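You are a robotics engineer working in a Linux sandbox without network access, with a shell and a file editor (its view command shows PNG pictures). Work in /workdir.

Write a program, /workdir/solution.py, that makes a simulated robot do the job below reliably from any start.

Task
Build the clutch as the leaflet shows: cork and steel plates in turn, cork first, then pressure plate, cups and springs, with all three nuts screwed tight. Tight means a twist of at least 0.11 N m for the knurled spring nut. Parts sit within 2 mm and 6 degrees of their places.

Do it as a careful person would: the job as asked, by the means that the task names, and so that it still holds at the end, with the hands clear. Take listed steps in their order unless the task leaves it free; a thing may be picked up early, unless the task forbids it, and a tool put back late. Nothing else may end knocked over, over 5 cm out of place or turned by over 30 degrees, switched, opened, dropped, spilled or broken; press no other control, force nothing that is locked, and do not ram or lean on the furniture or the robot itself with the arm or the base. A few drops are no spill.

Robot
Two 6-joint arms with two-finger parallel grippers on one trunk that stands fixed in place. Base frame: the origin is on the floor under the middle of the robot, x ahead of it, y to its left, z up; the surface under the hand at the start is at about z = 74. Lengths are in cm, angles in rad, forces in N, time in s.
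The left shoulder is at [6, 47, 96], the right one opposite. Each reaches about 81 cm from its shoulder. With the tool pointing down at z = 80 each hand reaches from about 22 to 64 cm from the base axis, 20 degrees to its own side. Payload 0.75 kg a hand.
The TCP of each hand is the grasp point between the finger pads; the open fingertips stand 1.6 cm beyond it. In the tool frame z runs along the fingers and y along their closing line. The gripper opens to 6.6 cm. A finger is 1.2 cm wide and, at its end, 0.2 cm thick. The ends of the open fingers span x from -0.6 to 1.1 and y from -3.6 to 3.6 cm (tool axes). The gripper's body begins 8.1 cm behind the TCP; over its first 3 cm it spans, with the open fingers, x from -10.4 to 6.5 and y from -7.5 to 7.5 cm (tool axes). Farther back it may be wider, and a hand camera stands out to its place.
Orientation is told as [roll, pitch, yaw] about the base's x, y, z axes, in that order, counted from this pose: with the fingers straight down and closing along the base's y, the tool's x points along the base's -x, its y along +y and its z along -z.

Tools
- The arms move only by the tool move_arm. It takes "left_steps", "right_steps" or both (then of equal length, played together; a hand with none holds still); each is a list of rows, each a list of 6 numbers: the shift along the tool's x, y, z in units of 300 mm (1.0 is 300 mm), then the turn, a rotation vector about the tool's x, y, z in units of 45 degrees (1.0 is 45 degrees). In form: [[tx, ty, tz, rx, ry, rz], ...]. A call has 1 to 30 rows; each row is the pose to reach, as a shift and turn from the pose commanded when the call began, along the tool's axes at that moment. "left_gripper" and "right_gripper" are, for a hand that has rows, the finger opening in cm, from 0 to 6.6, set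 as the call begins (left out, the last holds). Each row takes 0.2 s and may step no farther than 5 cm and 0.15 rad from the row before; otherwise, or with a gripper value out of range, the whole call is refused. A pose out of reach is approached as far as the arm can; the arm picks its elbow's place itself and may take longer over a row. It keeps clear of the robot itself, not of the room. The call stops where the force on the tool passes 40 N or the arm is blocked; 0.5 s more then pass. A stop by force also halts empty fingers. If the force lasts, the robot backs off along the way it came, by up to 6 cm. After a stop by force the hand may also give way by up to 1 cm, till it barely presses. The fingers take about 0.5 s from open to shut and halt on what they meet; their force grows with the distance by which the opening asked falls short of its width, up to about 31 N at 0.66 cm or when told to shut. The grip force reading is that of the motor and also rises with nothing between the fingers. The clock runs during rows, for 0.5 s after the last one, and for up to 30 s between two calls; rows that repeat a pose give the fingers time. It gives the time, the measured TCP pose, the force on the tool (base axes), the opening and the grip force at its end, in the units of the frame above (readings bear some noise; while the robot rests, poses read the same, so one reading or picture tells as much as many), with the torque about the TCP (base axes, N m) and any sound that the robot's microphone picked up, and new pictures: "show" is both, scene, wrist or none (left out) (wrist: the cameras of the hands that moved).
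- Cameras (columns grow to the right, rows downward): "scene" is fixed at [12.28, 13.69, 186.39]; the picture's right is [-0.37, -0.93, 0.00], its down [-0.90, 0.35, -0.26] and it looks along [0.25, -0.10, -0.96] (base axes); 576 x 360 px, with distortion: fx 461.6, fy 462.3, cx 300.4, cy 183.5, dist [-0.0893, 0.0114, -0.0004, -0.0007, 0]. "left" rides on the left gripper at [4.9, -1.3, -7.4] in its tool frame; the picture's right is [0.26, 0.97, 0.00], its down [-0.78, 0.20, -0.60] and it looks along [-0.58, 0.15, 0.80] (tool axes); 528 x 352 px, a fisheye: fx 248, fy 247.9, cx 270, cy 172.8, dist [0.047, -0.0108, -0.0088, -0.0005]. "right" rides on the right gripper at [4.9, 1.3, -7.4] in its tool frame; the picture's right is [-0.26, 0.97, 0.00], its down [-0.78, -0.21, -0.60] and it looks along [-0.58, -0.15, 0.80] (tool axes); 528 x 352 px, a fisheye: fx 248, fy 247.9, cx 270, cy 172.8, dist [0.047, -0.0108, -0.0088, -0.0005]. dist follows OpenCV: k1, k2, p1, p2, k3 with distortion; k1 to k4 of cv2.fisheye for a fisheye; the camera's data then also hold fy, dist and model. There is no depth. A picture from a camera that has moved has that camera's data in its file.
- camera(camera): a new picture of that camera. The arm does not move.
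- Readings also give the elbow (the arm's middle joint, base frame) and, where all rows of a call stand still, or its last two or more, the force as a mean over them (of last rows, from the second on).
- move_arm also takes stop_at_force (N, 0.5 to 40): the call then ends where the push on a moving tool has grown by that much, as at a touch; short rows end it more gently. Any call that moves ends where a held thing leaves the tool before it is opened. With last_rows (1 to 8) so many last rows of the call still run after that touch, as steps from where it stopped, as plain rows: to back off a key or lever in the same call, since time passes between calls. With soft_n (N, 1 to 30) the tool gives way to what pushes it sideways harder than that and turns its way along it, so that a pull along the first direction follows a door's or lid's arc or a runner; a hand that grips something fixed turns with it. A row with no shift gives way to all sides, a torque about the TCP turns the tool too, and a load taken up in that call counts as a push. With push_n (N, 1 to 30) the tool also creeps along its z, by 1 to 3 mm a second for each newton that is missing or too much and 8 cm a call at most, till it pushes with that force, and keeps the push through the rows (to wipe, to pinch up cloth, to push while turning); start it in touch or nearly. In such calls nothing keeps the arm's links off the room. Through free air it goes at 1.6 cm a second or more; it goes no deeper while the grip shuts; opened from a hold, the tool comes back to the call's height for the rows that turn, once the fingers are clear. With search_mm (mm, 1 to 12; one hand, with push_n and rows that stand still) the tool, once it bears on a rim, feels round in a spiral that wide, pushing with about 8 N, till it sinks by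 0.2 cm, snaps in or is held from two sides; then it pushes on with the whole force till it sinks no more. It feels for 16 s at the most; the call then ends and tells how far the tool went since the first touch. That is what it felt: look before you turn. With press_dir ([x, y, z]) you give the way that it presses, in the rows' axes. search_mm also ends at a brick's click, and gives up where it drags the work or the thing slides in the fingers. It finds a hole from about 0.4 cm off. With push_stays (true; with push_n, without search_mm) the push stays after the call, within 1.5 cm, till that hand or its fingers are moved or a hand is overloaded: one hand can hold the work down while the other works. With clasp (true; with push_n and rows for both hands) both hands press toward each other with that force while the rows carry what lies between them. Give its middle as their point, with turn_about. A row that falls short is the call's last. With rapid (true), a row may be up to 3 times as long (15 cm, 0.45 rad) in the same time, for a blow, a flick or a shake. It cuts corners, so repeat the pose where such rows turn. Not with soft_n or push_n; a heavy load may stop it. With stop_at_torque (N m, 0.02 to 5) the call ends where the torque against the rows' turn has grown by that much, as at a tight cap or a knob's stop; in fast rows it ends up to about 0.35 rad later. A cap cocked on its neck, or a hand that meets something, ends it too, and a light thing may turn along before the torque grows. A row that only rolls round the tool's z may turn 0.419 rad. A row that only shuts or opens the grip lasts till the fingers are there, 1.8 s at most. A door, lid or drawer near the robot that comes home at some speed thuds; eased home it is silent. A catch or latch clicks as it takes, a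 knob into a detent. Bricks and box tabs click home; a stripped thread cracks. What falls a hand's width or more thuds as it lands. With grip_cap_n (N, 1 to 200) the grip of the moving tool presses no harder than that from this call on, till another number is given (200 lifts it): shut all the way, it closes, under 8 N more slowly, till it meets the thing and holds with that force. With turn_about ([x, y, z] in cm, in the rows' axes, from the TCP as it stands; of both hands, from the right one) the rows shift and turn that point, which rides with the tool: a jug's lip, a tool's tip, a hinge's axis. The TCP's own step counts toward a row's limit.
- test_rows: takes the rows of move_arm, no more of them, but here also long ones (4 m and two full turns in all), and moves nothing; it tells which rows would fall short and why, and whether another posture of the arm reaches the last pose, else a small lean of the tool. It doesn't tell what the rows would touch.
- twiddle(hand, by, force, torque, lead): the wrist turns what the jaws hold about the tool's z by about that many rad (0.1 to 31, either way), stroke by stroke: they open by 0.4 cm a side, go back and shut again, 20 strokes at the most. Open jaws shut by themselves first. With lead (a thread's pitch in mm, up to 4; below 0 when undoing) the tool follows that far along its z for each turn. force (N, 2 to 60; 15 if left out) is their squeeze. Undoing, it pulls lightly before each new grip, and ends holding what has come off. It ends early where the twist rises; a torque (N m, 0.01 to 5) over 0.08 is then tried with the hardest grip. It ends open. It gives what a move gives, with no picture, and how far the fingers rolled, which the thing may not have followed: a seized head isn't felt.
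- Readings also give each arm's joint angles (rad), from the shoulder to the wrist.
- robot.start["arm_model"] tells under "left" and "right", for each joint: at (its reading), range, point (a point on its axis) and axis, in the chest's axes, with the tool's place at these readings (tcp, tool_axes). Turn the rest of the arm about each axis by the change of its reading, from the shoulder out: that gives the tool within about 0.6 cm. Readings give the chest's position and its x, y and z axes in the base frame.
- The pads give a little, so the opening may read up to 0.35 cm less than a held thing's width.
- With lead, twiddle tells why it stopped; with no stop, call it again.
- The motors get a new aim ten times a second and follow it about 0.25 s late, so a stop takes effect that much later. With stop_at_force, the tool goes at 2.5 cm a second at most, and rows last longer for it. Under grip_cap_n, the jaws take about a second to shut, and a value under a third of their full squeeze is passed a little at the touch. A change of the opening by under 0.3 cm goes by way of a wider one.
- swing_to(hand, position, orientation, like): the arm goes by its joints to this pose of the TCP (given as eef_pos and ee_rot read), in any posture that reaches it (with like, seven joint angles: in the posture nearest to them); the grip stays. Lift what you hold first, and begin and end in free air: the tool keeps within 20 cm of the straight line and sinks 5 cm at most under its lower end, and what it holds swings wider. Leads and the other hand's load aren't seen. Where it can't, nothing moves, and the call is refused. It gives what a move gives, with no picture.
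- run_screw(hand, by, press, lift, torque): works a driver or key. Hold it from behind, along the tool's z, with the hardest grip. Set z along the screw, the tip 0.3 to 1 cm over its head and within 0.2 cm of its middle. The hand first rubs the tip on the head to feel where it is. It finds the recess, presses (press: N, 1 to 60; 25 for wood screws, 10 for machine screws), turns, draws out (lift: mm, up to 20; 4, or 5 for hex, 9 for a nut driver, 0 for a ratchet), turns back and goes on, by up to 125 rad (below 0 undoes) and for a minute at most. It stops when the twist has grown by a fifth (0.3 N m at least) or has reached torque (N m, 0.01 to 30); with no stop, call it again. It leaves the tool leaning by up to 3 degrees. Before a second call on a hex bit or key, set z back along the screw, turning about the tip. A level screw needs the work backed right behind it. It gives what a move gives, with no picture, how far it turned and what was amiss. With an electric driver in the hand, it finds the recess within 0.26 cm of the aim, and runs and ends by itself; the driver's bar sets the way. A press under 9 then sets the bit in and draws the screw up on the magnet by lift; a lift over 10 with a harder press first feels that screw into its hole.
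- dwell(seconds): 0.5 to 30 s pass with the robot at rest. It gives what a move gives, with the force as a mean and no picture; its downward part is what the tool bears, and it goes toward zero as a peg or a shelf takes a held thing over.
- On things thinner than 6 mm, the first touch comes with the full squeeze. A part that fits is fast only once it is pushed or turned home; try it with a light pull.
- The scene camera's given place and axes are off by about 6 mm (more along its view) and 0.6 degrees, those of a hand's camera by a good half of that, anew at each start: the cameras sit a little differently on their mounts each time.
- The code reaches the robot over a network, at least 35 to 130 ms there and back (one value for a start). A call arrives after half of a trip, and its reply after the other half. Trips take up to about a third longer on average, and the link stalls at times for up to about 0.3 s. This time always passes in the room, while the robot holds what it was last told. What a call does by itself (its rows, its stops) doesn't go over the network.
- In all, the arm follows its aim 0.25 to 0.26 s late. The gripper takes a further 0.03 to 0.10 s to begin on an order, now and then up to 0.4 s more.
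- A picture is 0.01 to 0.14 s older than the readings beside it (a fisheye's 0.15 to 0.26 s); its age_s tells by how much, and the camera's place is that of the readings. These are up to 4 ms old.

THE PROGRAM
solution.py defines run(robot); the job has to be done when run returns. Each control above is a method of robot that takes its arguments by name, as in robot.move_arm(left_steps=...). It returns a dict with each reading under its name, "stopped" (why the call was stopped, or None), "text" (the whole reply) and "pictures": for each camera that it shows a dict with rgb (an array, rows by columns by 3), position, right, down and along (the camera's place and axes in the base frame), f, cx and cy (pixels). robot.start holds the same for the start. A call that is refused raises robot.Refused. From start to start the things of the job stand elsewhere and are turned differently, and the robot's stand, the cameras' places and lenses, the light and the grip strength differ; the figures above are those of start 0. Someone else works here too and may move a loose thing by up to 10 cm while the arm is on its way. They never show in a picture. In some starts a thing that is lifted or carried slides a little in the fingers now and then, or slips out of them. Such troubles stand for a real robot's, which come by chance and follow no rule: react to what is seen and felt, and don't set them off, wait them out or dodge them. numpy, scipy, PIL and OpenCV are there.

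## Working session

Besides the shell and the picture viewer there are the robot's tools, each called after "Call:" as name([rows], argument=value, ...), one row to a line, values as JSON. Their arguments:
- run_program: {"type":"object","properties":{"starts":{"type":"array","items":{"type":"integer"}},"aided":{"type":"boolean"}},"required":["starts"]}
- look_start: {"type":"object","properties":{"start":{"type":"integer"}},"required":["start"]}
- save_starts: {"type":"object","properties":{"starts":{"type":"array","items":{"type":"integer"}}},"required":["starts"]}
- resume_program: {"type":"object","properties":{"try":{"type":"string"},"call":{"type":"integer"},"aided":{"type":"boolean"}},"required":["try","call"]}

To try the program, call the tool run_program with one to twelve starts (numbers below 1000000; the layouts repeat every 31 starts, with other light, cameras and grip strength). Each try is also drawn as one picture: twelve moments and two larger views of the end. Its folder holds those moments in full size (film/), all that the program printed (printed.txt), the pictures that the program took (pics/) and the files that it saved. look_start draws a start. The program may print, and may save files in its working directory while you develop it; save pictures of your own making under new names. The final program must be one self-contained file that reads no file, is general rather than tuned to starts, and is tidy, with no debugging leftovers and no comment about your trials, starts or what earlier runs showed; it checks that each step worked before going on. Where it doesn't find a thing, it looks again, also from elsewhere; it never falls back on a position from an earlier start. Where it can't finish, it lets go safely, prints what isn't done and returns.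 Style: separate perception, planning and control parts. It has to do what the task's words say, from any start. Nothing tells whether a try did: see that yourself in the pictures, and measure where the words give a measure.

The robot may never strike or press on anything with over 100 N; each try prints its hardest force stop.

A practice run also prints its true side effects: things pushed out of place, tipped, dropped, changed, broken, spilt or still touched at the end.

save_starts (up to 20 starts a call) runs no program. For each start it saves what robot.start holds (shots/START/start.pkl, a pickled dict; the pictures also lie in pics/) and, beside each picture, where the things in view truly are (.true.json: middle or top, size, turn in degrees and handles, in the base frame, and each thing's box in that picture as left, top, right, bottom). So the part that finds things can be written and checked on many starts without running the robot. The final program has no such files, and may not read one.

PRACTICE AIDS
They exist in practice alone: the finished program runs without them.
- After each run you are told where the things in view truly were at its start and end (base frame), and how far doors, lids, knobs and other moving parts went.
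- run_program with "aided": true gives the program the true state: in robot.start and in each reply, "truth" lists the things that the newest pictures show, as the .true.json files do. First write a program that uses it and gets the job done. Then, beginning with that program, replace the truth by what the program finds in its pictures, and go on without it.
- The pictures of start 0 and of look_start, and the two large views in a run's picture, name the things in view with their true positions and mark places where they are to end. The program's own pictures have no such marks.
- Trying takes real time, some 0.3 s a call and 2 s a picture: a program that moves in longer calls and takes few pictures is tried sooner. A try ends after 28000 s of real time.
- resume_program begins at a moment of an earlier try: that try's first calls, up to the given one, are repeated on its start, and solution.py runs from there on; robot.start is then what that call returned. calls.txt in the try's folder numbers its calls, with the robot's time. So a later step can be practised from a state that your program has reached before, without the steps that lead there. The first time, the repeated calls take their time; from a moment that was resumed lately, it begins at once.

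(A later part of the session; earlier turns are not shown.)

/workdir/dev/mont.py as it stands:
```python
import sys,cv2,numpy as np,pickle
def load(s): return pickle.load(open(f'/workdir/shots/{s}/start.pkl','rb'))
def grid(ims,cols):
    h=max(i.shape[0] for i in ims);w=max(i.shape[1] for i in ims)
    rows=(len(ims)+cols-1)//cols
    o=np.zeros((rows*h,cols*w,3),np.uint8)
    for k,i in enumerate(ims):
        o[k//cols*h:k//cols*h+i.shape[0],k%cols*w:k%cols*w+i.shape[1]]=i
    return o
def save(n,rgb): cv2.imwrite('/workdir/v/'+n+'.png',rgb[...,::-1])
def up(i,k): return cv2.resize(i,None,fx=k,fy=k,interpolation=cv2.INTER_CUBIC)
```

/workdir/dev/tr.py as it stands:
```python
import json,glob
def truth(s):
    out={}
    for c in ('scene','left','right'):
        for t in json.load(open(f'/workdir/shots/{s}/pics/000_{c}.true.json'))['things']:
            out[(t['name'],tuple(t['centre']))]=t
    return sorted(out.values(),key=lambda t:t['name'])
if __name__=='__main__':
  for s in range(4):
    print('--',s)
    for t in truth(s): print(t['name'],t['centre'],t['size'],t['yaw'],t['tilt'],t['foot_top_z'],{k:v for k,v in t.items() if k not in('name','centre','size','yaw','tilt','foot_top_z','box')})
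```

```bash
cd /workdir/dev; python3 -c "
from tr import *
for s in range(34):
    T=truth(s)
    f=lambda n:' '.join('(%.0f,%.0f,%.1f%s)'%(*t['centre'],' T%d'%t['tilt'] if t['tilt'] else '') for t in T if t['name']==n)
    b=[t for t in T if t['name']=='clutch basket']
    print(s,'B',f('clutch basket'),b[0]['yaw'] if b else '','P',f('pressure plate'),'S',f('steel plate'),'C',f('cork plate'))
    print('    cup',f('spring cup'),'spr',f('clutch spring'),'nut',f('knurled spring nut'),[t['name'] for t in T if t['name'] not in ('clutch basket','pressure plate','steel plate','cork plate','spring cup','clutch spring','knurled spring nut')])
"; python3 -c "
from mont import *
save('a',grid([load(s)['pictures']['right']['rgb'] for s in range(12)],3))"
```

```text
0 B (50,9,78.3) -88.0 P (46,-23,77.0 T10) S (37,-14,76.4) (36,-28,76.4) (49,-29,76.4) C (38,34,76.5) (51,33,76.5) (38,48,76.5) (52,47,76.5)
    cup (27,26,75.0) (32,3,75.0) (29,15,75.0) spr (32,21,75.5) (58,20,75.5) (35,6,75.5) nut (59,-7,74.7 T90) []
1 B (52,13,78.3) -88.0 P (48,-16,77.2 T2) S (43,-14,76.4) (42,-28,76.4) (55,-29,76.4) C (42,38,76.5) (55,38,76.5) (42,52,76.5) (55,52,76.5)
    cup (35,27,76.4) (46,60,75.0) (40,7,75.0) spr (33,14,75.5) (47,24,75.5) (45,-2,76.9) nut (31,-17,74.8) []
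2 B (42,9,78.3) 81.0 P (53,-25,76.9 T8) S (38,-17,76.4) (38,-31,76.4) (52,-30,76.7 T8) C (39,36,76.5) (52,36,76.5) (39,49,76.5) (52,49,76.5)
    cup (57,14,75.0) (27,5,75.0) (27,22,75.0) spr (26,36,75.5) (34,23,76.9) (35,-4,76.9) nut (28,-11,74.8) []
3 B (52,3,78.3) -89.0 P (42,-35,77.3) S (41,-20,76.4) (41,-34,76.4) (55,-34,76.4) C (44,27,76.5) (58,27,76.5) (44,41,76.5) (58,41,76.5)
    cup (32,20,75.0) (33,5,75.0) (39,18,76.4) spr (37,-2,75.5) (31,9,75.5) (31,-13,75.5) nut (32,-2,74.8) []
4 B (47,24,78.3) 108.0 P (50,-10,76.8 T7) S (38,-3,76.4) (38,-16,76.4) (52,-16,76.7 T7) C (40,51,76.5) (54,53,76.5) (39,65,76.5) (52,66,76.5)
    cup (32,28,75.0) (62,19,75.0) (67,53,75.0) spr (50,41,76.9) (64,29,75.5) (58,16,75.5) nut (31,23,74.8) []
5 B (45,9,78.3) -172.0 P (48,-11,76.9 T9) S (37,-15,76.4) (37,-28,76.4) (50,-28,76.4) C (38,33,76.5) (52,33,76.5) (38,46,76.5) (52,46,76.5)
    cup (47,18,74.9 T82) (43,56,75.0) (28,2,75.0) spr (26,37,75.5) (28,13,75.5) (61,-16,75.5) nut (57,10,74.8) []
6 B (46,19,78.3) -90.0 P (40,-8,77.3) S (37,-6,76.4) (37,-20,76.4) (51,-20,76.4) C (37,47,76.5) (51,46,76.5) (39,61,76.5) (52,60,76.5)
    cup (57,17,75.0) (32,13,75.0) (35,24,75.0) spr (34,35,76.9) (52,31,74.6 T90) (28,2,75.5) nut (57,27,74.8) []
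7 B (53,14,78.3) 27.0 P (59,-14,77.0 T9) S (52,-10,76.4) (52,-24,76.4) (65,-24,76.4) C (52,38,76.5) (65,38,76.5) (52,52,76.5) (65,52,76.5)
    cup (43,41,75.0) (66,9,75.0) (67,24,75.0) spr (71,24,75.5) (58,26,76.9) (69,-9,76.9) nut (43,-1,74.7 T90) []
8 B (53,3,78.3) -93.0 P (51,-27,77.0 T9) S (41,-24,76.4) (42,-38,76.4) (55,-37,76.4) C (42,29,76.5) (56,29,76.5) (43,43,76.5) (57,42,76.5)
    cup (38,12,75.0) (32,16,75.0) (39,-2,75.0) spr (47,17,76.9) (30,29,75.5) (42,9,75.5) nut (30,-9,74.8) []
9 B (51,24,78.3) -91.0 P (44,-7,77.2 T2) S (39,-1,76.4) (40,-15,76.4) (53,-14,76.4) C (44,49,76.5) (57,50,76.5) (43,63,76.5) (57,63,76.5)
    cup (39,32,75.0) (32,57,75.0) (31,31,75.0) spr (31,53,75.5) (61,17,75.5) (43,14,74.6 T90) nut (39,8,76.2) []
10 B (48,-10,78.3) -91.0 P (51,-38,77.0 T9) S (37,-35,76.4) (37,-48,76.4) (50,-48,76.4) C (37,18,76.5) (50,18,76.5) (37,32,76.5) (51,31,76.5)
    cup (30,-4,75.0) (26,0,75.0) (33,-3,75.0) spr (28,-15,75.5) (61,18,75.5) (39,-21,75.5) nut (32,-18,74.8) []
11 B (47,19,78.3) -89.0 P (36,-8,77.3) S (36,-8,76.4) (38,-21,76.4) (51,-20,76.4) C (38,42,76.5) (52,42,76.5) (38,56,76.5) (52,56,76.5)
    cup (58,31,76.4) (35,12,75.0) (62,44,75.0) spr (29,31,75.5) (58,17,75.5) (32,18,75.5) nut (29,24,74.8) []
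12 B (47,18,78.3) -99.0 P (44,-8,77.2 T1) S (37,-8,76.4) (37,-21,76.4) (50,-22,76.4) C (37,43,76.5) (50,43,76.5) (37,56,76.5) (50,56,76.5)
    cup (34,26,75.0) (36,16,75.0) (60,46,75.0) spr (54,66,75.5) (32,20,75.5) (33,3,76.9) nut (28,-0,74.8) []
13 B (42,9,78.3) -89.0 P (41,-18,77.2 T2) S (37,-15,76.4) (37,-28,76.4) (50,-28,76.4) C (36,36,76.5) (50,37,76.5) (35,50,76.5) (48,51,76.5)
    cup (27,3,75.0) (57,12,75.0) (52,11,75.0) spr (53,4,75.5) (29,20,75.5) (58,-14,75.5) nut (56,-11,76.2) []
14 B (59,14,78.3) -91.0 P (63,-19,77.0 T9) S (47,-10,76.4) (47,-24,76.4) (60,-24,76.7 T7) C (46,43,76.5) (59,42,76.5) (46,56,76.5) (60,56,76.5)
    cup (40,20,75.0) (36,32,75.0) (42,7,75.0) spr (40,14,75.5) (43,11,75.5) (56,-3,76.9) nut (50,-32,74.8) []
15 B (44,4,78.3) 18.0 P (49,-27,77.2 T1) S (36,-21,76.4) (35,-35,76.4) (49,-35,76.4) C (37,28,76.5) (50,28,76.5) (37,42,76.5) (50,42,76.5)
    cup (28,36,75.0) (60,41,75.0) (31,12,75.0) spr (32,6,75.5) (62,33,75.5) (59,-24,75.5) nut (34,-9,76.2) []
16 B (52,14,78.3) -90.0 P (55,-14,77.0 T9) S (40,-13,76.4) (42,-27,76.4) (55,-25,76.4) C (42,38,76.5) (55,38,76.5) (42,52,76.5) (55,52,76.5)
    cup (32,54,75.0) (56,26,76.4) (40,22,75.0) spr (64,6,75.5) (38,7,75.5) (41,19,75.5) nut (37,14,74.8) []
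17 B (55,-0,78.3) -93.0 P (61,-41,77.3) S (47,-26,76.4) (48,-40,76.4) (61,-40,76.4) C (47,23,76.5) (60,23,76.5) (47,36,76.5) (60,36,76.5)
    cup (43,7,74.9 T82) (67,9,75.0) (36,24,75.0) spr (41,-5,75.5) (69,36,75.5) (42,-0,75.5) nut (38,-28,74.8) []
18 B (52,24,78.3) -90.0 P (46,-5,77.1 T11) S (40,-1,76.4) (39,-15,76.4) (53,-15,76.4) C (44,49,76.5) (57,50,76.5) (43,63,76.5) (57,63,76.5)
    cup (31,38,75.0) (62,33,75.0) (32,44,75.0) spr (30,28,75.5) (36,26,75.5) (64,-15,75.5) nut (38,31,74.8) []
19 B (45,-1,78.3) -91.0 P (44,-26,77.2 T1) S (36,-28,76.4) (38,-42,76.4) (51,-39,76.4) C (38,27,76.5) (51,27,76.5) (38,40,76.5) (51,41,76.5)
    cup (34,17,76.4) (40,15,76.4) (28,13,75.0) spr (35,6,75.5) (63,23,75.5) (57,-2,75.5) nut (29,-8,74.8) []
20 B (38,4,78.3) 172.0 P (49,-29,77.2 T12) S (42,-20,76.4) (42,-34,76.4) (55,-34,76.4) C (43,27,76.5) (57,27,76.5) (43,40,76.5) (57,41,76.5)
    cup (31,16,75.0) (59,7,75.0) (59,-3,75.0) spr (49,-0,75.5) (30,21,75.5) (64,-22,75.5) nut (30,-22,74.8) []
21 B (55,29,78.3) -98.0 P (46,-12,77.3) S (46,3,76.4) (47,-11,76.4) (60,-10,76.4) C (47,55,76.5) (60,56,76.5) (46,69,76.5) (60,69,76.5)
    cup (37,30,75.0) (42,43,76.4) (36,58,75.0) spr (66,26,75.5) (41,20,75.5) nut (42,31,74.8) (67,14,74.7 T90) []
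22 B (38,13,78.3) -10.0 P (42,-6,77.1 T9) S (39,-11,76.4) (39,-25,76.4) (52,-25,76.4) C (42,39,76.5) (56,38,76.5) (43,53,76.5) (57,52,76.5)
    cup (49,26,76.4) (53,23,75.0) (59,19,75.0) spr (64,22,75.5) (53,10,75.5) nut (54,17,74.8) (65,-12,74.8) []
23 B (53,15,78.3) -86.0 P (44,-25,77.3) S (43,-10,76.4) (44,-24,76.4) (58,-24,76.4) C (43,40,76.5) (57,39,76.5) (44,54,76.5) (58,53,76.5)
    cup (38,23,75.0) (32,-1,75.0) (33,18,75.0) spr (33,34,75.5) (63,20,75.5) (42,23,75.5) nut (64,15,74.8) []
24 B (51,18,78.3) -89.0 P (35,-13,77.3) S (37,-5,76.4) (37,-18,76.4) (50,-18,76.4) C (35,45,76.5) (48,44,76.5) (36,59,76.5) (50,58,76.5)
    cup (61,46,75.0) (43,33,76.4) (28,19,75.0) spr (37,16,75.5) (39,34,76.9) (59,-4,75.5) nut (61,-8,74.8) []
25 B (54,24,78.3) -96.0 P (52,-13,77.3) S (44,-4,76.4) (44,-18,76.4) (57,-17,76.4) C (38,49,76.5) (52,49,76.5) (38,63,76.5) (52,63,76.5)
    cup (39,39,76.4) (31,40,75.0) (32,31,75.0) spr (56,35,74.6 T90) (32,22,75.5) (32,15,75.5) nut (30,-8,74.8) []
26 B (46,20,78.3) -90.0 P (40,-17,77.3) S (38,-4,76.4) (38,-18,76.4) (51,-18,76.4) C (35,43,76.5) (48,42,76.5) (35,56,76.5) (48,56,76.5)
    cup (27,23,75.0) (36,25,75.0) (56,15,75.0) spr (56,18,75.5) nut (27,11,74.8) (61,-6,74.8) (27,0,74.8) []
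27 B (54,4,78.3) -90.0 P (54,-23,76.9 T9) S (41,-20,76.4) (42,-33,76.4) (55,-33,76.4) C (43,29,76.5) (57,30,76.5) (42,42,76.5) (56,43,76.5)
    cup (36,18,74.9 T82) (32,0,75.0) (31,-6,75.0) spr (43,17,76.9) (34,26,75.5) (38,-0,75.5) nut (42,-3,74.8) []
28 B (40,20,78.3) 175.0 P (48,-4,77.1) S (37,-5,76.4) (37,-18,76.4) (50,-18,76.4) C (35,43,76.5) (49,43,76.5) (35,57,76.5) (49,57,76.5)
    cup (29,11,75.0) (35,34,76.4) (29,19,75.0) spr (26,33,75.5) (57,15,75.5) (40,10,75.5) nut (28,-14,74.8) []
29 B (55,4,78.3) -79.0 P (42,-22,77.3) S (42,-22,76.4) (42,-36,76.4) (56,-35,76.4) C (42,28,76.5) (55,28,76.5) (42,42,76.5) (55,42,76.5)
    cup (31,7,75.0) (31,-9,75.0) (65,41,75.0) spr (38,-2,75.5) (34,34,75.5) (42,7,75.5) nut (33,-5,74.8) []
30 B (50,13,78.3) -88.0 P (58,-17,77.0 T10) S (43,-13,76.4) (42,-27,76.4) (56,-27,76.4) C (42,42,76.5) (55,41,76.5) (43,56,76.5) (57,54,76.5)
    cup (39,23,75.0) (34,23,75.0) (31,8,75.0) spr (61,16,75.5) (62,27,74.6 T90) (54,-3,76.9) nut (32,-24,74.8) []
31 B (50,9,78.3) -88.0 P (46,-23,77.0 T10) S (37,-14,76.4) (36,-28,76.4) (49,-29,76.4) C (38,34,76.5) (51,33,76.5) (38,48,76.5) (52,47,76.5)
    cup (27,26,75.0) (32,3,75.0) (29,15,75.0) spr (32,21,75.5) (58,20,75.5) (35,6,75.5) nut (46,-1,74.7 T90) []
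32 B (52,13,78.3) -89.0 P (48,-16,77.2 T2) S (43,-14,76.4) (42,-28,76.4) (55,-29,76.4) C (42,38,76.5) (55,38,76.5) (42,52,76.5) (55,52,76.5)
    cup (35,27,76.4) (46,60,75.0) (40,7,75.0) spr (33,14,75.5) (47,24,75.5) (45,-2,76.9) nut (31,-17,74.8) []
33 B (42,9,78.3) 81.0 P (53,-25,76.9 T8) S (38,-17,76.4) (38,-31,76.4) (52,-31,76.7 T8) C (39,35,76.5) (52,36,76.5) (39,49,76.5) (52,49,76.5)
    cup (57,14,75.0) (27,5,75.0) (27,22,75.0) spr (26,36,75.5) (34,23,76.9) (35,-4,76.9) nut (28,-11,74.8) []
```

View /workdir/v/a.png

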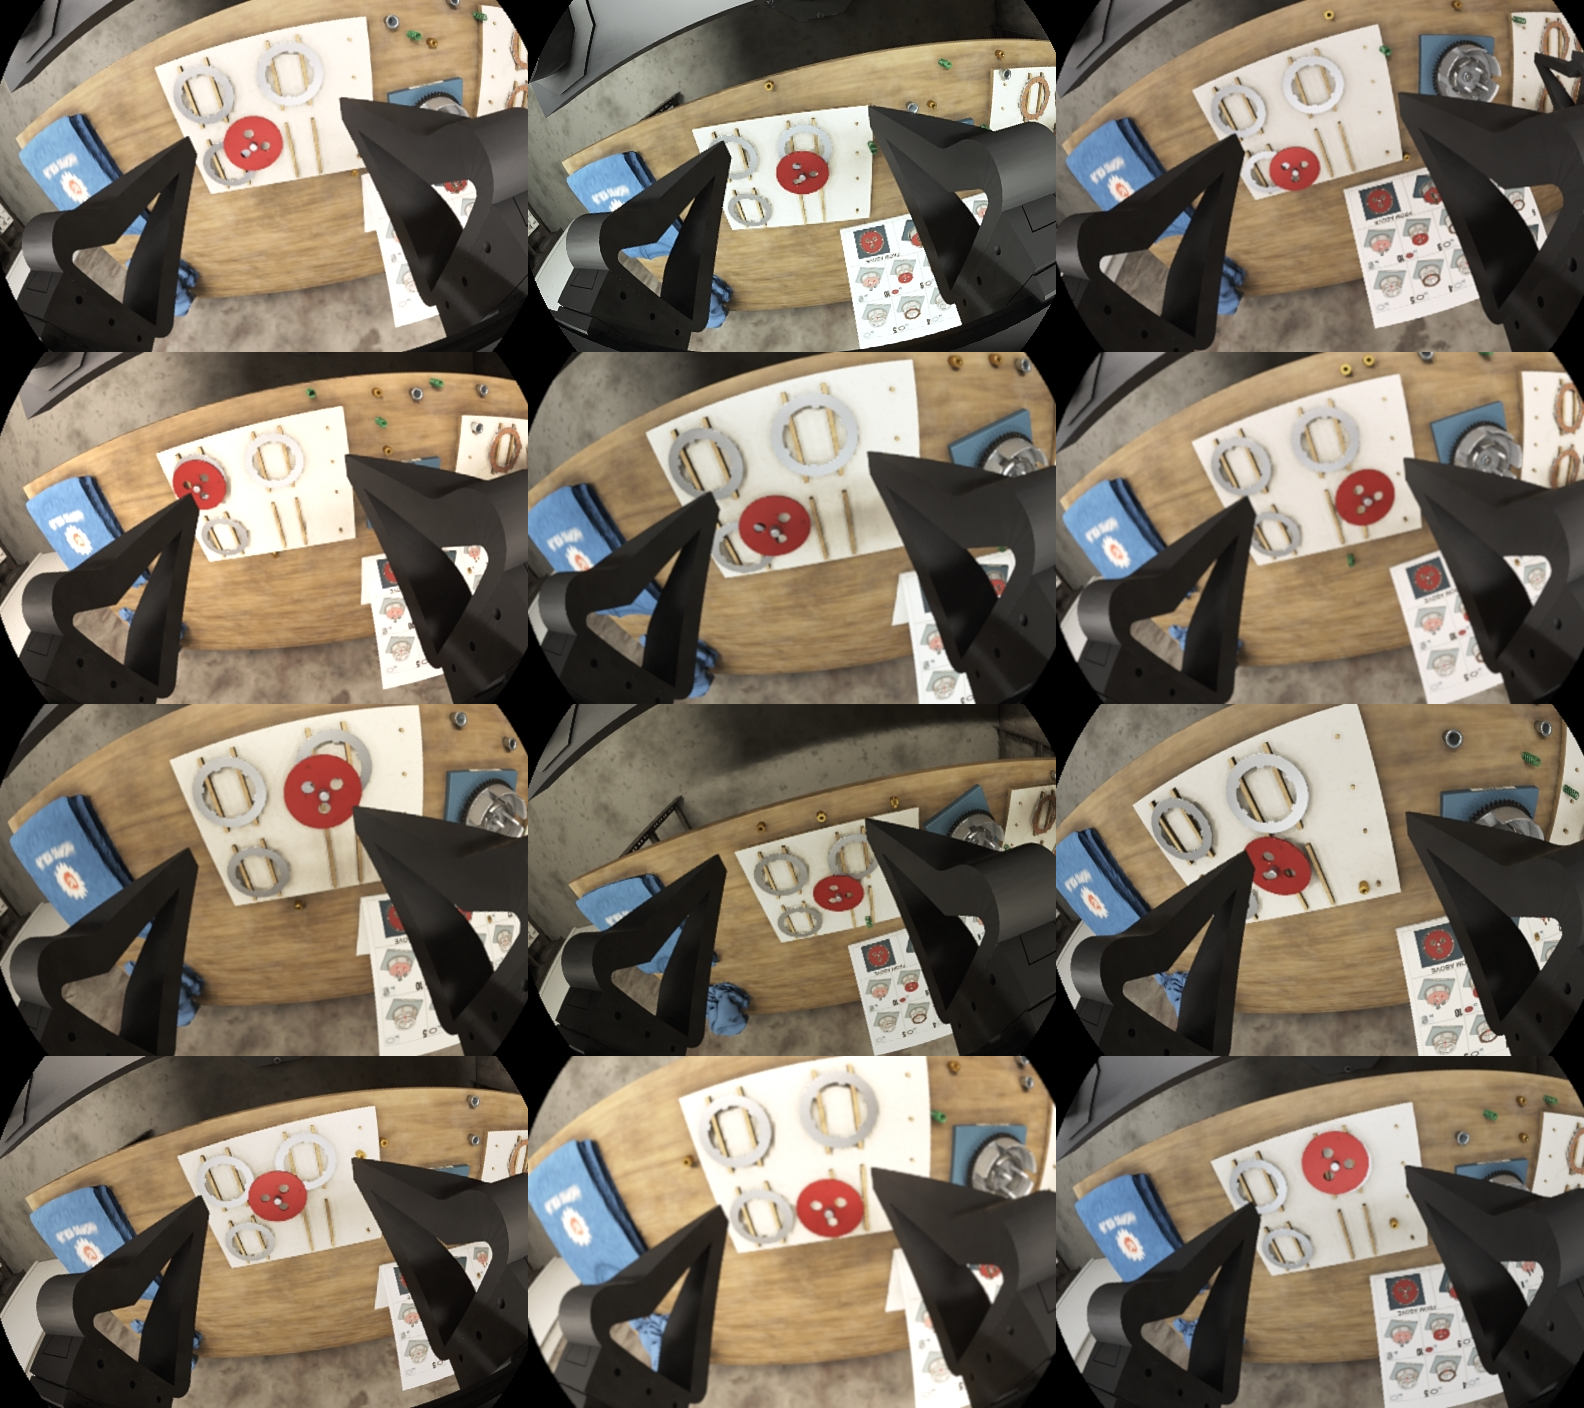

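```bash
cd /workdir; cat > solution.py <<'E'
import numpy as np, pickle, time, os, sys
from scipy.spatial.transform import Rotation as Rot
R0=np.diag([-1.,1,-1])
def ori(r,p,y): return Rot.from_euler('xyz',[r,p,y]).as_matrix()@R0
def run(robot):
    print(os.getcwd(), os.path.exists('/workdir/dev'), os.cpu_count(), [m for m in dir(robot) if not m.startswith('_')])
    log=[]
    st=dict(robot.start)
    def pose(h): return np.array(st[h+'_eef_pos']),ori(*st[h+'_ee_rot'])
    def go(h,p,R,show='wrist',grip=None,tag=''):
        for it in range(2):
            p0,Rc=pose(h)
            d=Rc.T@(np.array(p)-p0); rv=Rot.from_matrix(Rc.T@R).as_rotvec()
            n=int(max(np.linalg.norm(d)/3,np.linalg.norm(rv)/.12))+1
            rows=[list(d*k/n/30)+list(rv*k/n/(np.pi/4)) for k in range(1,n+1)]
            rows+=[rows[-1]]*2
            kw={h+'_steps':rows}
            if grip is not None: kw[h+'_gripper']=grip
            if it==1 and show: kw['show']=show
            t=time.time()
            r=robot.move_arm(**kw); st.update(r)
            print(tag,h,np.round(p,2),r[h+'_eef_pos'],r[h+'_ee_rot'],r[h+'_contact_force'],r['stopped'],r['time'],round(time.time()-t,2))
        r['tag']=tag;log.append(r)
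        return r
    T=robot.start['truth']
    print(len(T))
    g=lambda n:[np.array(t['centre']) for t in T if t['name']==n]
    B=g('clutch basket')[0]
    go('right',[35,-30,100],ori(0,0,0))
    for z in (95,90,86):
        go('left',[B[0],B[1],z],ori(0,0,0),tag='basket')
    go('left',[B[0]+3,B[1],86],ori(0,0,0),tag='basket')
    go('left',[B[0]+3,B[1],86],ori(0,0.5,0),tag='basket')
    go('left',[B[0]+3,B[1],89],ori(0,0.5,0),tag='basket')
    go('left',[B[0]-3,B[1],86],ori(0,0,-.7),tag='basket')
    go('left',[B[0]-6,B[1],84],ori(0,-.6,0),tag='basket')
    go('left',[B[0]-9,B[1],80],ori(0,-.7,0),tag='basket')
    go('left',[B[0]-4,B[1],92],ori(0,-.6,0),tag='leaflet')
    go('left',[B[0]+2,B[1]+6,90],ori(0,-.5,0),tag='leaflet')
    go('left',[B[0]+2,B[1]-4,90],ori(0,-.5,0),tag='leaflet')
    C=g('cork plate')[0]
    go('left',[C[0],C[1],92],ori(0,0,0),tag='cork')
    go('left',[C[0],C[1],80],ori(0,0,0),tag='cork')
    go('left',[C[0]+3,C[1],80],ori(0,0.5,0),tag='cork')
    for n in ('spring cup','clutch spring'):
        C=g(n)[0]
        go('left',[C[0],C[1],84],ori(0,0,0),tag=n)
        go('left',[C[0],C[1],79],ori(0,0,0),tag=n)
    go('left',[35,35,95],ori(0,0,0),tag='park')
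    for gp in (4,2,1,0): go('left',[35,35,95],ori(0,0,0),grip=gp,tag='grip')
    C=g('steel plate')[0]
    go('right',[C[0],C[1],90],ori(0,0,0),tag='steel')
    go('right',[C[0],C[1],81],ori(0,0,0),tag='steel')
    go('right',[C[0]+3,C[1],82],ori(0,0.5,0),tag='steel')
    C=g('pressure plate')[0]
    go('right',[C[0],C[1],82],ori(0,0,0),tag='pp')
    go('right',[C[0]-3,C[1],82],ori(0,-.5,0),tag='pp')
    C=g('knurled spring nut')[0]
    go('right',[C[0],C[1],90],ori(0,0,0),tag='nut')
    r=go('right',[C[0],C[1],78.5],ori(0,0,0),tag='nut',show='both')
    print(r['text'])
    pickle.dump(log,open('log.pkl','wb'))
E
```

```text
(no output)
```

Call:
run_program(starts=[0], aided=true)

```text
start 0: the program ran to its end; ended at 96 s after 64 calls; force stops 0; side effects: none; picture: runs/004_start0/film.png
truly, at the start (base frame, cm): clutch basket middle [50.5, 8.6, 78.3], turned -88.0 degrees; cork plate middle [37.5, 33.9, 76.5], turned -83.0 degrees; steel plate middle [36.6, -14.3, 76.4], turned -108.0 degrees; cork plate middle [51.1, 33.4, 76.5], turned -71.0 degrees; steel plate middle [35.7, -28.1, 76.4], turned -91.0 degrees; cork plate middle [38.1, 47.7, 76.5], turned -98.0 degrees; steel plate middle [49.3, -29.0, 76.4], turned -114.0 degrees; cork plate middle [51.6, 47.2, 76.5], turned -77.0 degrees; pressure plate middle [46.4, -23.3, 77.0], turned 92.0 degrees; spring cup middle [27.1, 26.3, 75.0], turned 178.0 degrees; clutch spring middle [32.2, 20.6, 75.5], turned 82.0 degrees; spring cup middle [32.1, 2.7, 75.0], turned 176.0 degrees; clutch spring middle [57.9, 20.2, 75.5], turned 98.0 degrees; spring cup middle [29.3, 14.8, 75.0], turned -107.0 degrees; clutch spring middle [34.7, 6.2, 75.5], turned -152.0 degrees; knurled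 spring nut middle [58.6, -6.8, 74.7], turned -94.0 degrees
truly, at the end (base frame, cm): clutch basket middle [50.5, 8.6, 78.3], turned -88.0 degrees; cork plate middle [37.5, 33.9, 76.5], turned -83.0 degrees; steel plate middle [36.6, -14.3, 76.4], turned -108.0 degrees; cork plate middle [51.1, 33.4, 76.5], turned -71.0 degrees; steel plate middle [35.7, -28.1, 76.4], turned -91.0 degrees; cork plate middle [38.1, 47.7, 76.5], turned -98.0 degrees; steel plate middle [49.3, -29.0, 76.4], turned -114.0 degrees; cork plate middle [51.6, 47.2, 76.5], turned -77.0 degrees; pressure plate middle [46.4, -23.3, 77.0], turned 92.0 degrees; spring cup middle [27.1, 26.3, 75.0], turned 178.0 degrees; clutch spring middle [32.2, 20.6, 75.5], turned 82.0 degrees; spring cup middle [32.1, 2.7, 75.0], turned 176.0 degrees; clutch spring middle [57.9, 20.2, 75.5], turned 98.0 degrees; spring cup middle [29.3, 14.8, 75.0], turned -107.0 degrees; clutch spring middle [34.7, 6.2, 75.5], turned -152.0 degrees; knurled spring nut middle [45.9, -0.8, 74.7], turned 176.0 degrees
3.3 0.57
grip left [35 35 95] [35.13, 34.99, 95.03] [-0.004, -0.005, 0.0] [-0.7, -0.3, 0.9] None 74.6 1.32
steel right [ 36.6 -14.3  90. ] [36.41, -14.64, 90.03] [-0.007, -0.003, 0.002] [-2.9, -3.5, -0.7] None 77.1 1.09
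steel right [ 36.6 -14.3  90. ] [36.58, -14.19, 90.03] [0.002, 0.0, 0.0] [-2.1, -2.9, 0.3] None 78.3 1.56
steel right [ 36.6 -14.3  81. ] [37.04, -13.7, 81.4] [0.012, -0.012, 0.003] [-0.1, 1.1, 1.2] None 80.2 0.82
steel right [ 36.6 -14.3  81. ] [36.62, -14.18, 80.95] [-0.002, -0.003, 0.0] [1.0, 0.8, 2.3] None 81.4 1.91
steel right [ 39.6 -14.3  82. ] [39.34, -14.68, 81.63] [-0.01, 0.51, -0.003] [-4.8, -3.2, 0.6] None 83.5 0.98
steel right [ 39.6 -14.3  82. ] [39.51, -14.39, 81.91] [0.0, 0.508, 0.0] [-4.1, -2.6, 0.3] None 84.7 1.57
pp right [ 46.4 -23.3  82. ] [46.37, -23.03, 81.25] [-0.002, 0.01, -0.003] [3.8, 1.8, -2.6] None 86.8 0.97
pp right [ 46.4 -23.3  82. ] [46.37, -23.33, 82.06] [0.001, -0.001, 0.0] [4.0, 2.9, -1.8] None 88.0 1.5
pp right [ 43.4 -23.3  82. ] [43.76, -23.6, 82.24] [-0.004, -0.51, -0.009] [2.8, 2.6, -0.8] None 90.1 1.02
pp right [ 43.4 -23.3  82. ] [43.38, -23.37, 82.04] [0.005, -0.496, -0.005] [3.5, 1.4, -1.5] None 91.3 1.57
nut right [58.6 -6.8 90. ] [54.6, -10.01, 88.66] [0.002, -0.119, 0.012] [-4.6, -2.9, -0.2] None 93.6 1.11
nut right [58.6 -6.8 90. ] [54.61, -10.01, 88.66] [0.003, -0.119, 0.012] [-3.4, -3.6, -0.3] None 94.4 1.34
nut right [58.6 -6.8 78.5] [54.62, -10.0, 88.45] [0.0, -0.114, 0.012] [-2.0, -2.2, -0.1] None 95.2 0.47
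nut right [58.6 -6.8 78.5] [54.67, -9.94, 88.1] [0.0, -0.112, 0.014] [-2.4, -0.8, 0.6] None 96.1 1.72
time: 96.1
left_eef_pos: [35.01, 35.02, 94.86]
left_ee_rot: [-0.002, 0.0, -0.002]
left_contact_force: [-0.4, 0.1, 0.2]
left_wrist_torque: [-0.02, 0.01, 0.06]
left_finger_gap: 0.03
left_finger_force: 24.2
left_joint angles: [0.391, -0.075, 0.0, 2.042, 0.002, 1.176, 0.387]
left_elbow: [9.46, 45.76, 126.54]
right_eef_pos: [54.67, -9.94, 88.1]
right_ee_rot: [0.0, -0.112, 0.014]
right_contact_force: [-2.4, -0.8, 0.6]
right_wrist_torque: [0.06, -0.04, -0.04]
right_finger_gap: 6.6
right_finger_force: 0.1
right_joint angles: [0.674, 1.15, 0.0, 0.248, -0.068, 1.655, 0.649]
right_elbow: [29.36, -28.64, 102.97]
right hand out of reach, approached as far as the arm can: row 1 (row 1: the arm is stretched; short by 2.5 cm and 0.017 rad)
right joints allow a turn about the tool's z of: [2.269, -3.665]
chest position: [0.0, 0.0, 96.01]
chest axes: [[1.0, 0.0, 0.0], [0.0, 1.0, 0.0], [0.0, 0.0, 1.0]]
```

```bash
cd /workdir; ls runs/004_start0 runs/004_start0/pics | head -30; head -30 runs/004_start0/printed.txt; head -5 runs/004_start0/calls.txt; cd dev; python3 -c "
from mont import *
L=pickle.load(open('../runs/004_start0/log.pkl','rb'))
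for i,r in enumerate(L): print(i,r['tag'],list(r['pictures']))
ims=[list(r['pictures'].values())[0]['rgb'] for r in L]
save('a',grid(ims[1:13],3))
save('b',grid(ims[13:25]+ims[25:],4))
"
```

```text
runs/004_start0:
calls.txt
film
film.png
log.pkl
pics
printed.txt
solution.py

runs/004_start0/pics:
000_left.json
000_left.png
000_right.json
000_right.png
000_scene.json
000_scene.png
002_right.json
002_right.png
005_left.json
005_left.png
007_left.json
007_left.png
010_left.json
010_left.png
012_left.json
012_left.png
014_left.json
014_left.png
017_left.json
017_left.png
/workdir/runs/004_start0 True 2 ['Refused', 'start']
16
 right [ 35 -30 100] [34.97, -29.75, 99.99] [0.0, 0.008, -0.001] [3.4, 2.0, 1.1] None 2.2 1.08
 right [ 35 -30 100] [35.08, -29.98, 99.91] [0.003, 0.003, 0.0] [2.9, 2.3, 1.4] None 3.5 1.69
basket left [50.5  8.6 95. ] [48.27, 8.51, 96.43] [-0.007, -0.005, 0.001] [-2.5, 2.1, 0.3] None 5.7 1.09
basket left [50.5  8.6 95. ] [48.42, 8.56, 96.25] [-0.008, -0.004, -0.002] [-0.4, -1.1, 0.2] None 6.5 1.53
basket left [50.5  8.6 90. ] [50.49, 8.72, 89.9] [0.002, 0.006, 0.006] [-2.7, 3.1, 0.3] None 8.2 0.86
basket left [50.5  8.6 90. ] [50.5, 8.73, 89.89] [0.002, 0.007, -0.002] [-2.5, 1.9, 1.0] None 9.4 1.55
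basket left [50.5  8.6 86. ] [50.69, 8.74, 85.93] [0.003, 0.0, -0.002] [-1.3, 0.9, -0.1] None 10.9 0.8
basket left [50.5  8.6 86. ] [50.7, 8.73, 85.92] [0.003, -0.002, -0.002] [2.1, -0.7, 0.2] None 12.2 1.68
basket left [53.5  8.6 86. ] [51.72, 8.29, 86.47] [-0.01, -0.008, 0.0] [-1.7, 1.2, 0.5] None 13.3 0.61
basket left [53.5  8.6 86. ] [51.57, 8.42, 85.94] [0.0, 0.003, 0.0] [-2.1, 1.1, 0.9] None 14.1 1.38
basket left [53.5  8.6 86. ] [51.6, 8.4, 85.9] [0.0, 0.002, 0.0] [-2.0, 1.1, 0.1] None 15.0 0.53
basket left [53.5  8.6 86. ] [51.51, 8.54, 85.9] [-0.002, 0.012, 0.0] [0.6, -0.3, -0.2] None 15.9 1.41
basket left [53.5  8.6 89. ] [51.44, 8.59, 85.22] [0.003, 0.021, 0.0] [0.0, 0.0, -0.6] None 16.8 0.46
basket left [53.5  8.6 89. ] [51.42, 8.63, 85.63] [0.003, 0.021, 0.0] [-1.4, 0.9, 0.4] None 17.6 1.34
basket left [47.5  8.6 86. ] [47.77, 9.2, 85.26] [0.002, 0.007, -0.687] [6.8, -6.7, -0.9] None 19.9 1.18
basket left [47.5  8.6 86. ] [47.32, 8.77, 85.69] [0.002, 0.012, -0.703] [-0.5, 0.8, -2.5] None 21.2 1.63
basket left [44.5  8.6 84. ] [44.82, 8.3, 84.49] [-0.014, -0.614, 0.002] [3.5, -3.6, -2.0] None 23.8 1.32
basket left [44.5  8.6 84. ] [44.65, 8.65, 84.2] [0.0, -0.608, -0.002] [3.0, -3.0, -1.1] None 25.2 1.68
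basket left [41.5  8.6 80. ] [41.63, 8.22, 81.2] [-0.023, -0.711, 0.012] [0.7, -1.0, 1.0] None 26.7 0.7
basket left [41.5  8.6 80. ] [41.44, 8.53, 79.97] [0.002, -0.698, -0.001] [1.0, -0.1, 1.2] None 27.9 1.54
leaflet left [46.5  8.6 92. ] [45.85, 8.92, 90.03] [0.035, -0.576, -0.021] [-1.0, 0.1, -2.1] None 30.0 0.98
leaflet left [46.5  8.6 92. ] [46.56, 8.51, 92.11] [0.0, -0.595, 0.002] [-0.6, 0.7, -2.1] None 31.3 1.64
leaflet left [52.5 14.6 90. ] [52.51, 14.6, 91.18] [-0.028, -0.517, 0.021] [-3.8, 2.3, 0.1] None 33.1 0.86
leaflet left [52.5 14.6 90. ] [52.57, 14.62, 90.05] [-0.002, -0.499, 0.006] [-4.0, 2.9, 0.6] None 34.4 1.57
leaflet left [52.5  4.6 90. ] [52.59, 4.62, 89.87] [0.009, -0.501, -0.016] [-4.4, 5.9, -0.2] None 36.3 0.96
leaflet left [52.5  4.6 90. ] [52.57, 4.63, 90.0] [0.009, -0.499, -0.01] [-4.7, 5.7, -0.4] None 37.5 1.59
cork left [37.5 33.9 92. ] [37.35, 33.52, 91.41] [-0.019, -0.002, 0.009] [3.7, -2.5, -1.0] None 40.8 1.48
cork left [37.5 33.9 92. ] [36.96, 34.08, 91.71] [0.005, 0.016, -0.006] [-0.8, -0.3, -1.8] None 42.0 1.47
1 2.2 s move_arm
2 3.5 s move_arm
3 5.7 s move_arm
4 6.5 s move_arm
5 8.2 s move_arm
0  ['right']
1 basket ['left']
2 basket ['left']
3 basket ['left']
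4 basket ['left']
5 basket ['left']
6 basket ['left']
7 basket ['left']
8 basket ['left']
9 basket ['left']
10 leaflet ['left']
11 leaflet ['left']
12 leaflet ['left']
13 cork ['left']
14 cork ['left']
15 cork ['left']
16 spring cup ['left']
17 spring cup ['left']
18 clutch spring ['left']
19 clutch spring ['left']
20 park ['left']
21 grip ['left']
22 grip ['left']
23 grip ['left']
24 grip ['left']
25 steel ['right']
26 steel ['right']
27 steel ['right']
28 pp ['right']
29 pp ['right']
30 nut ['right']
31 nut ['scene', 'right']
```

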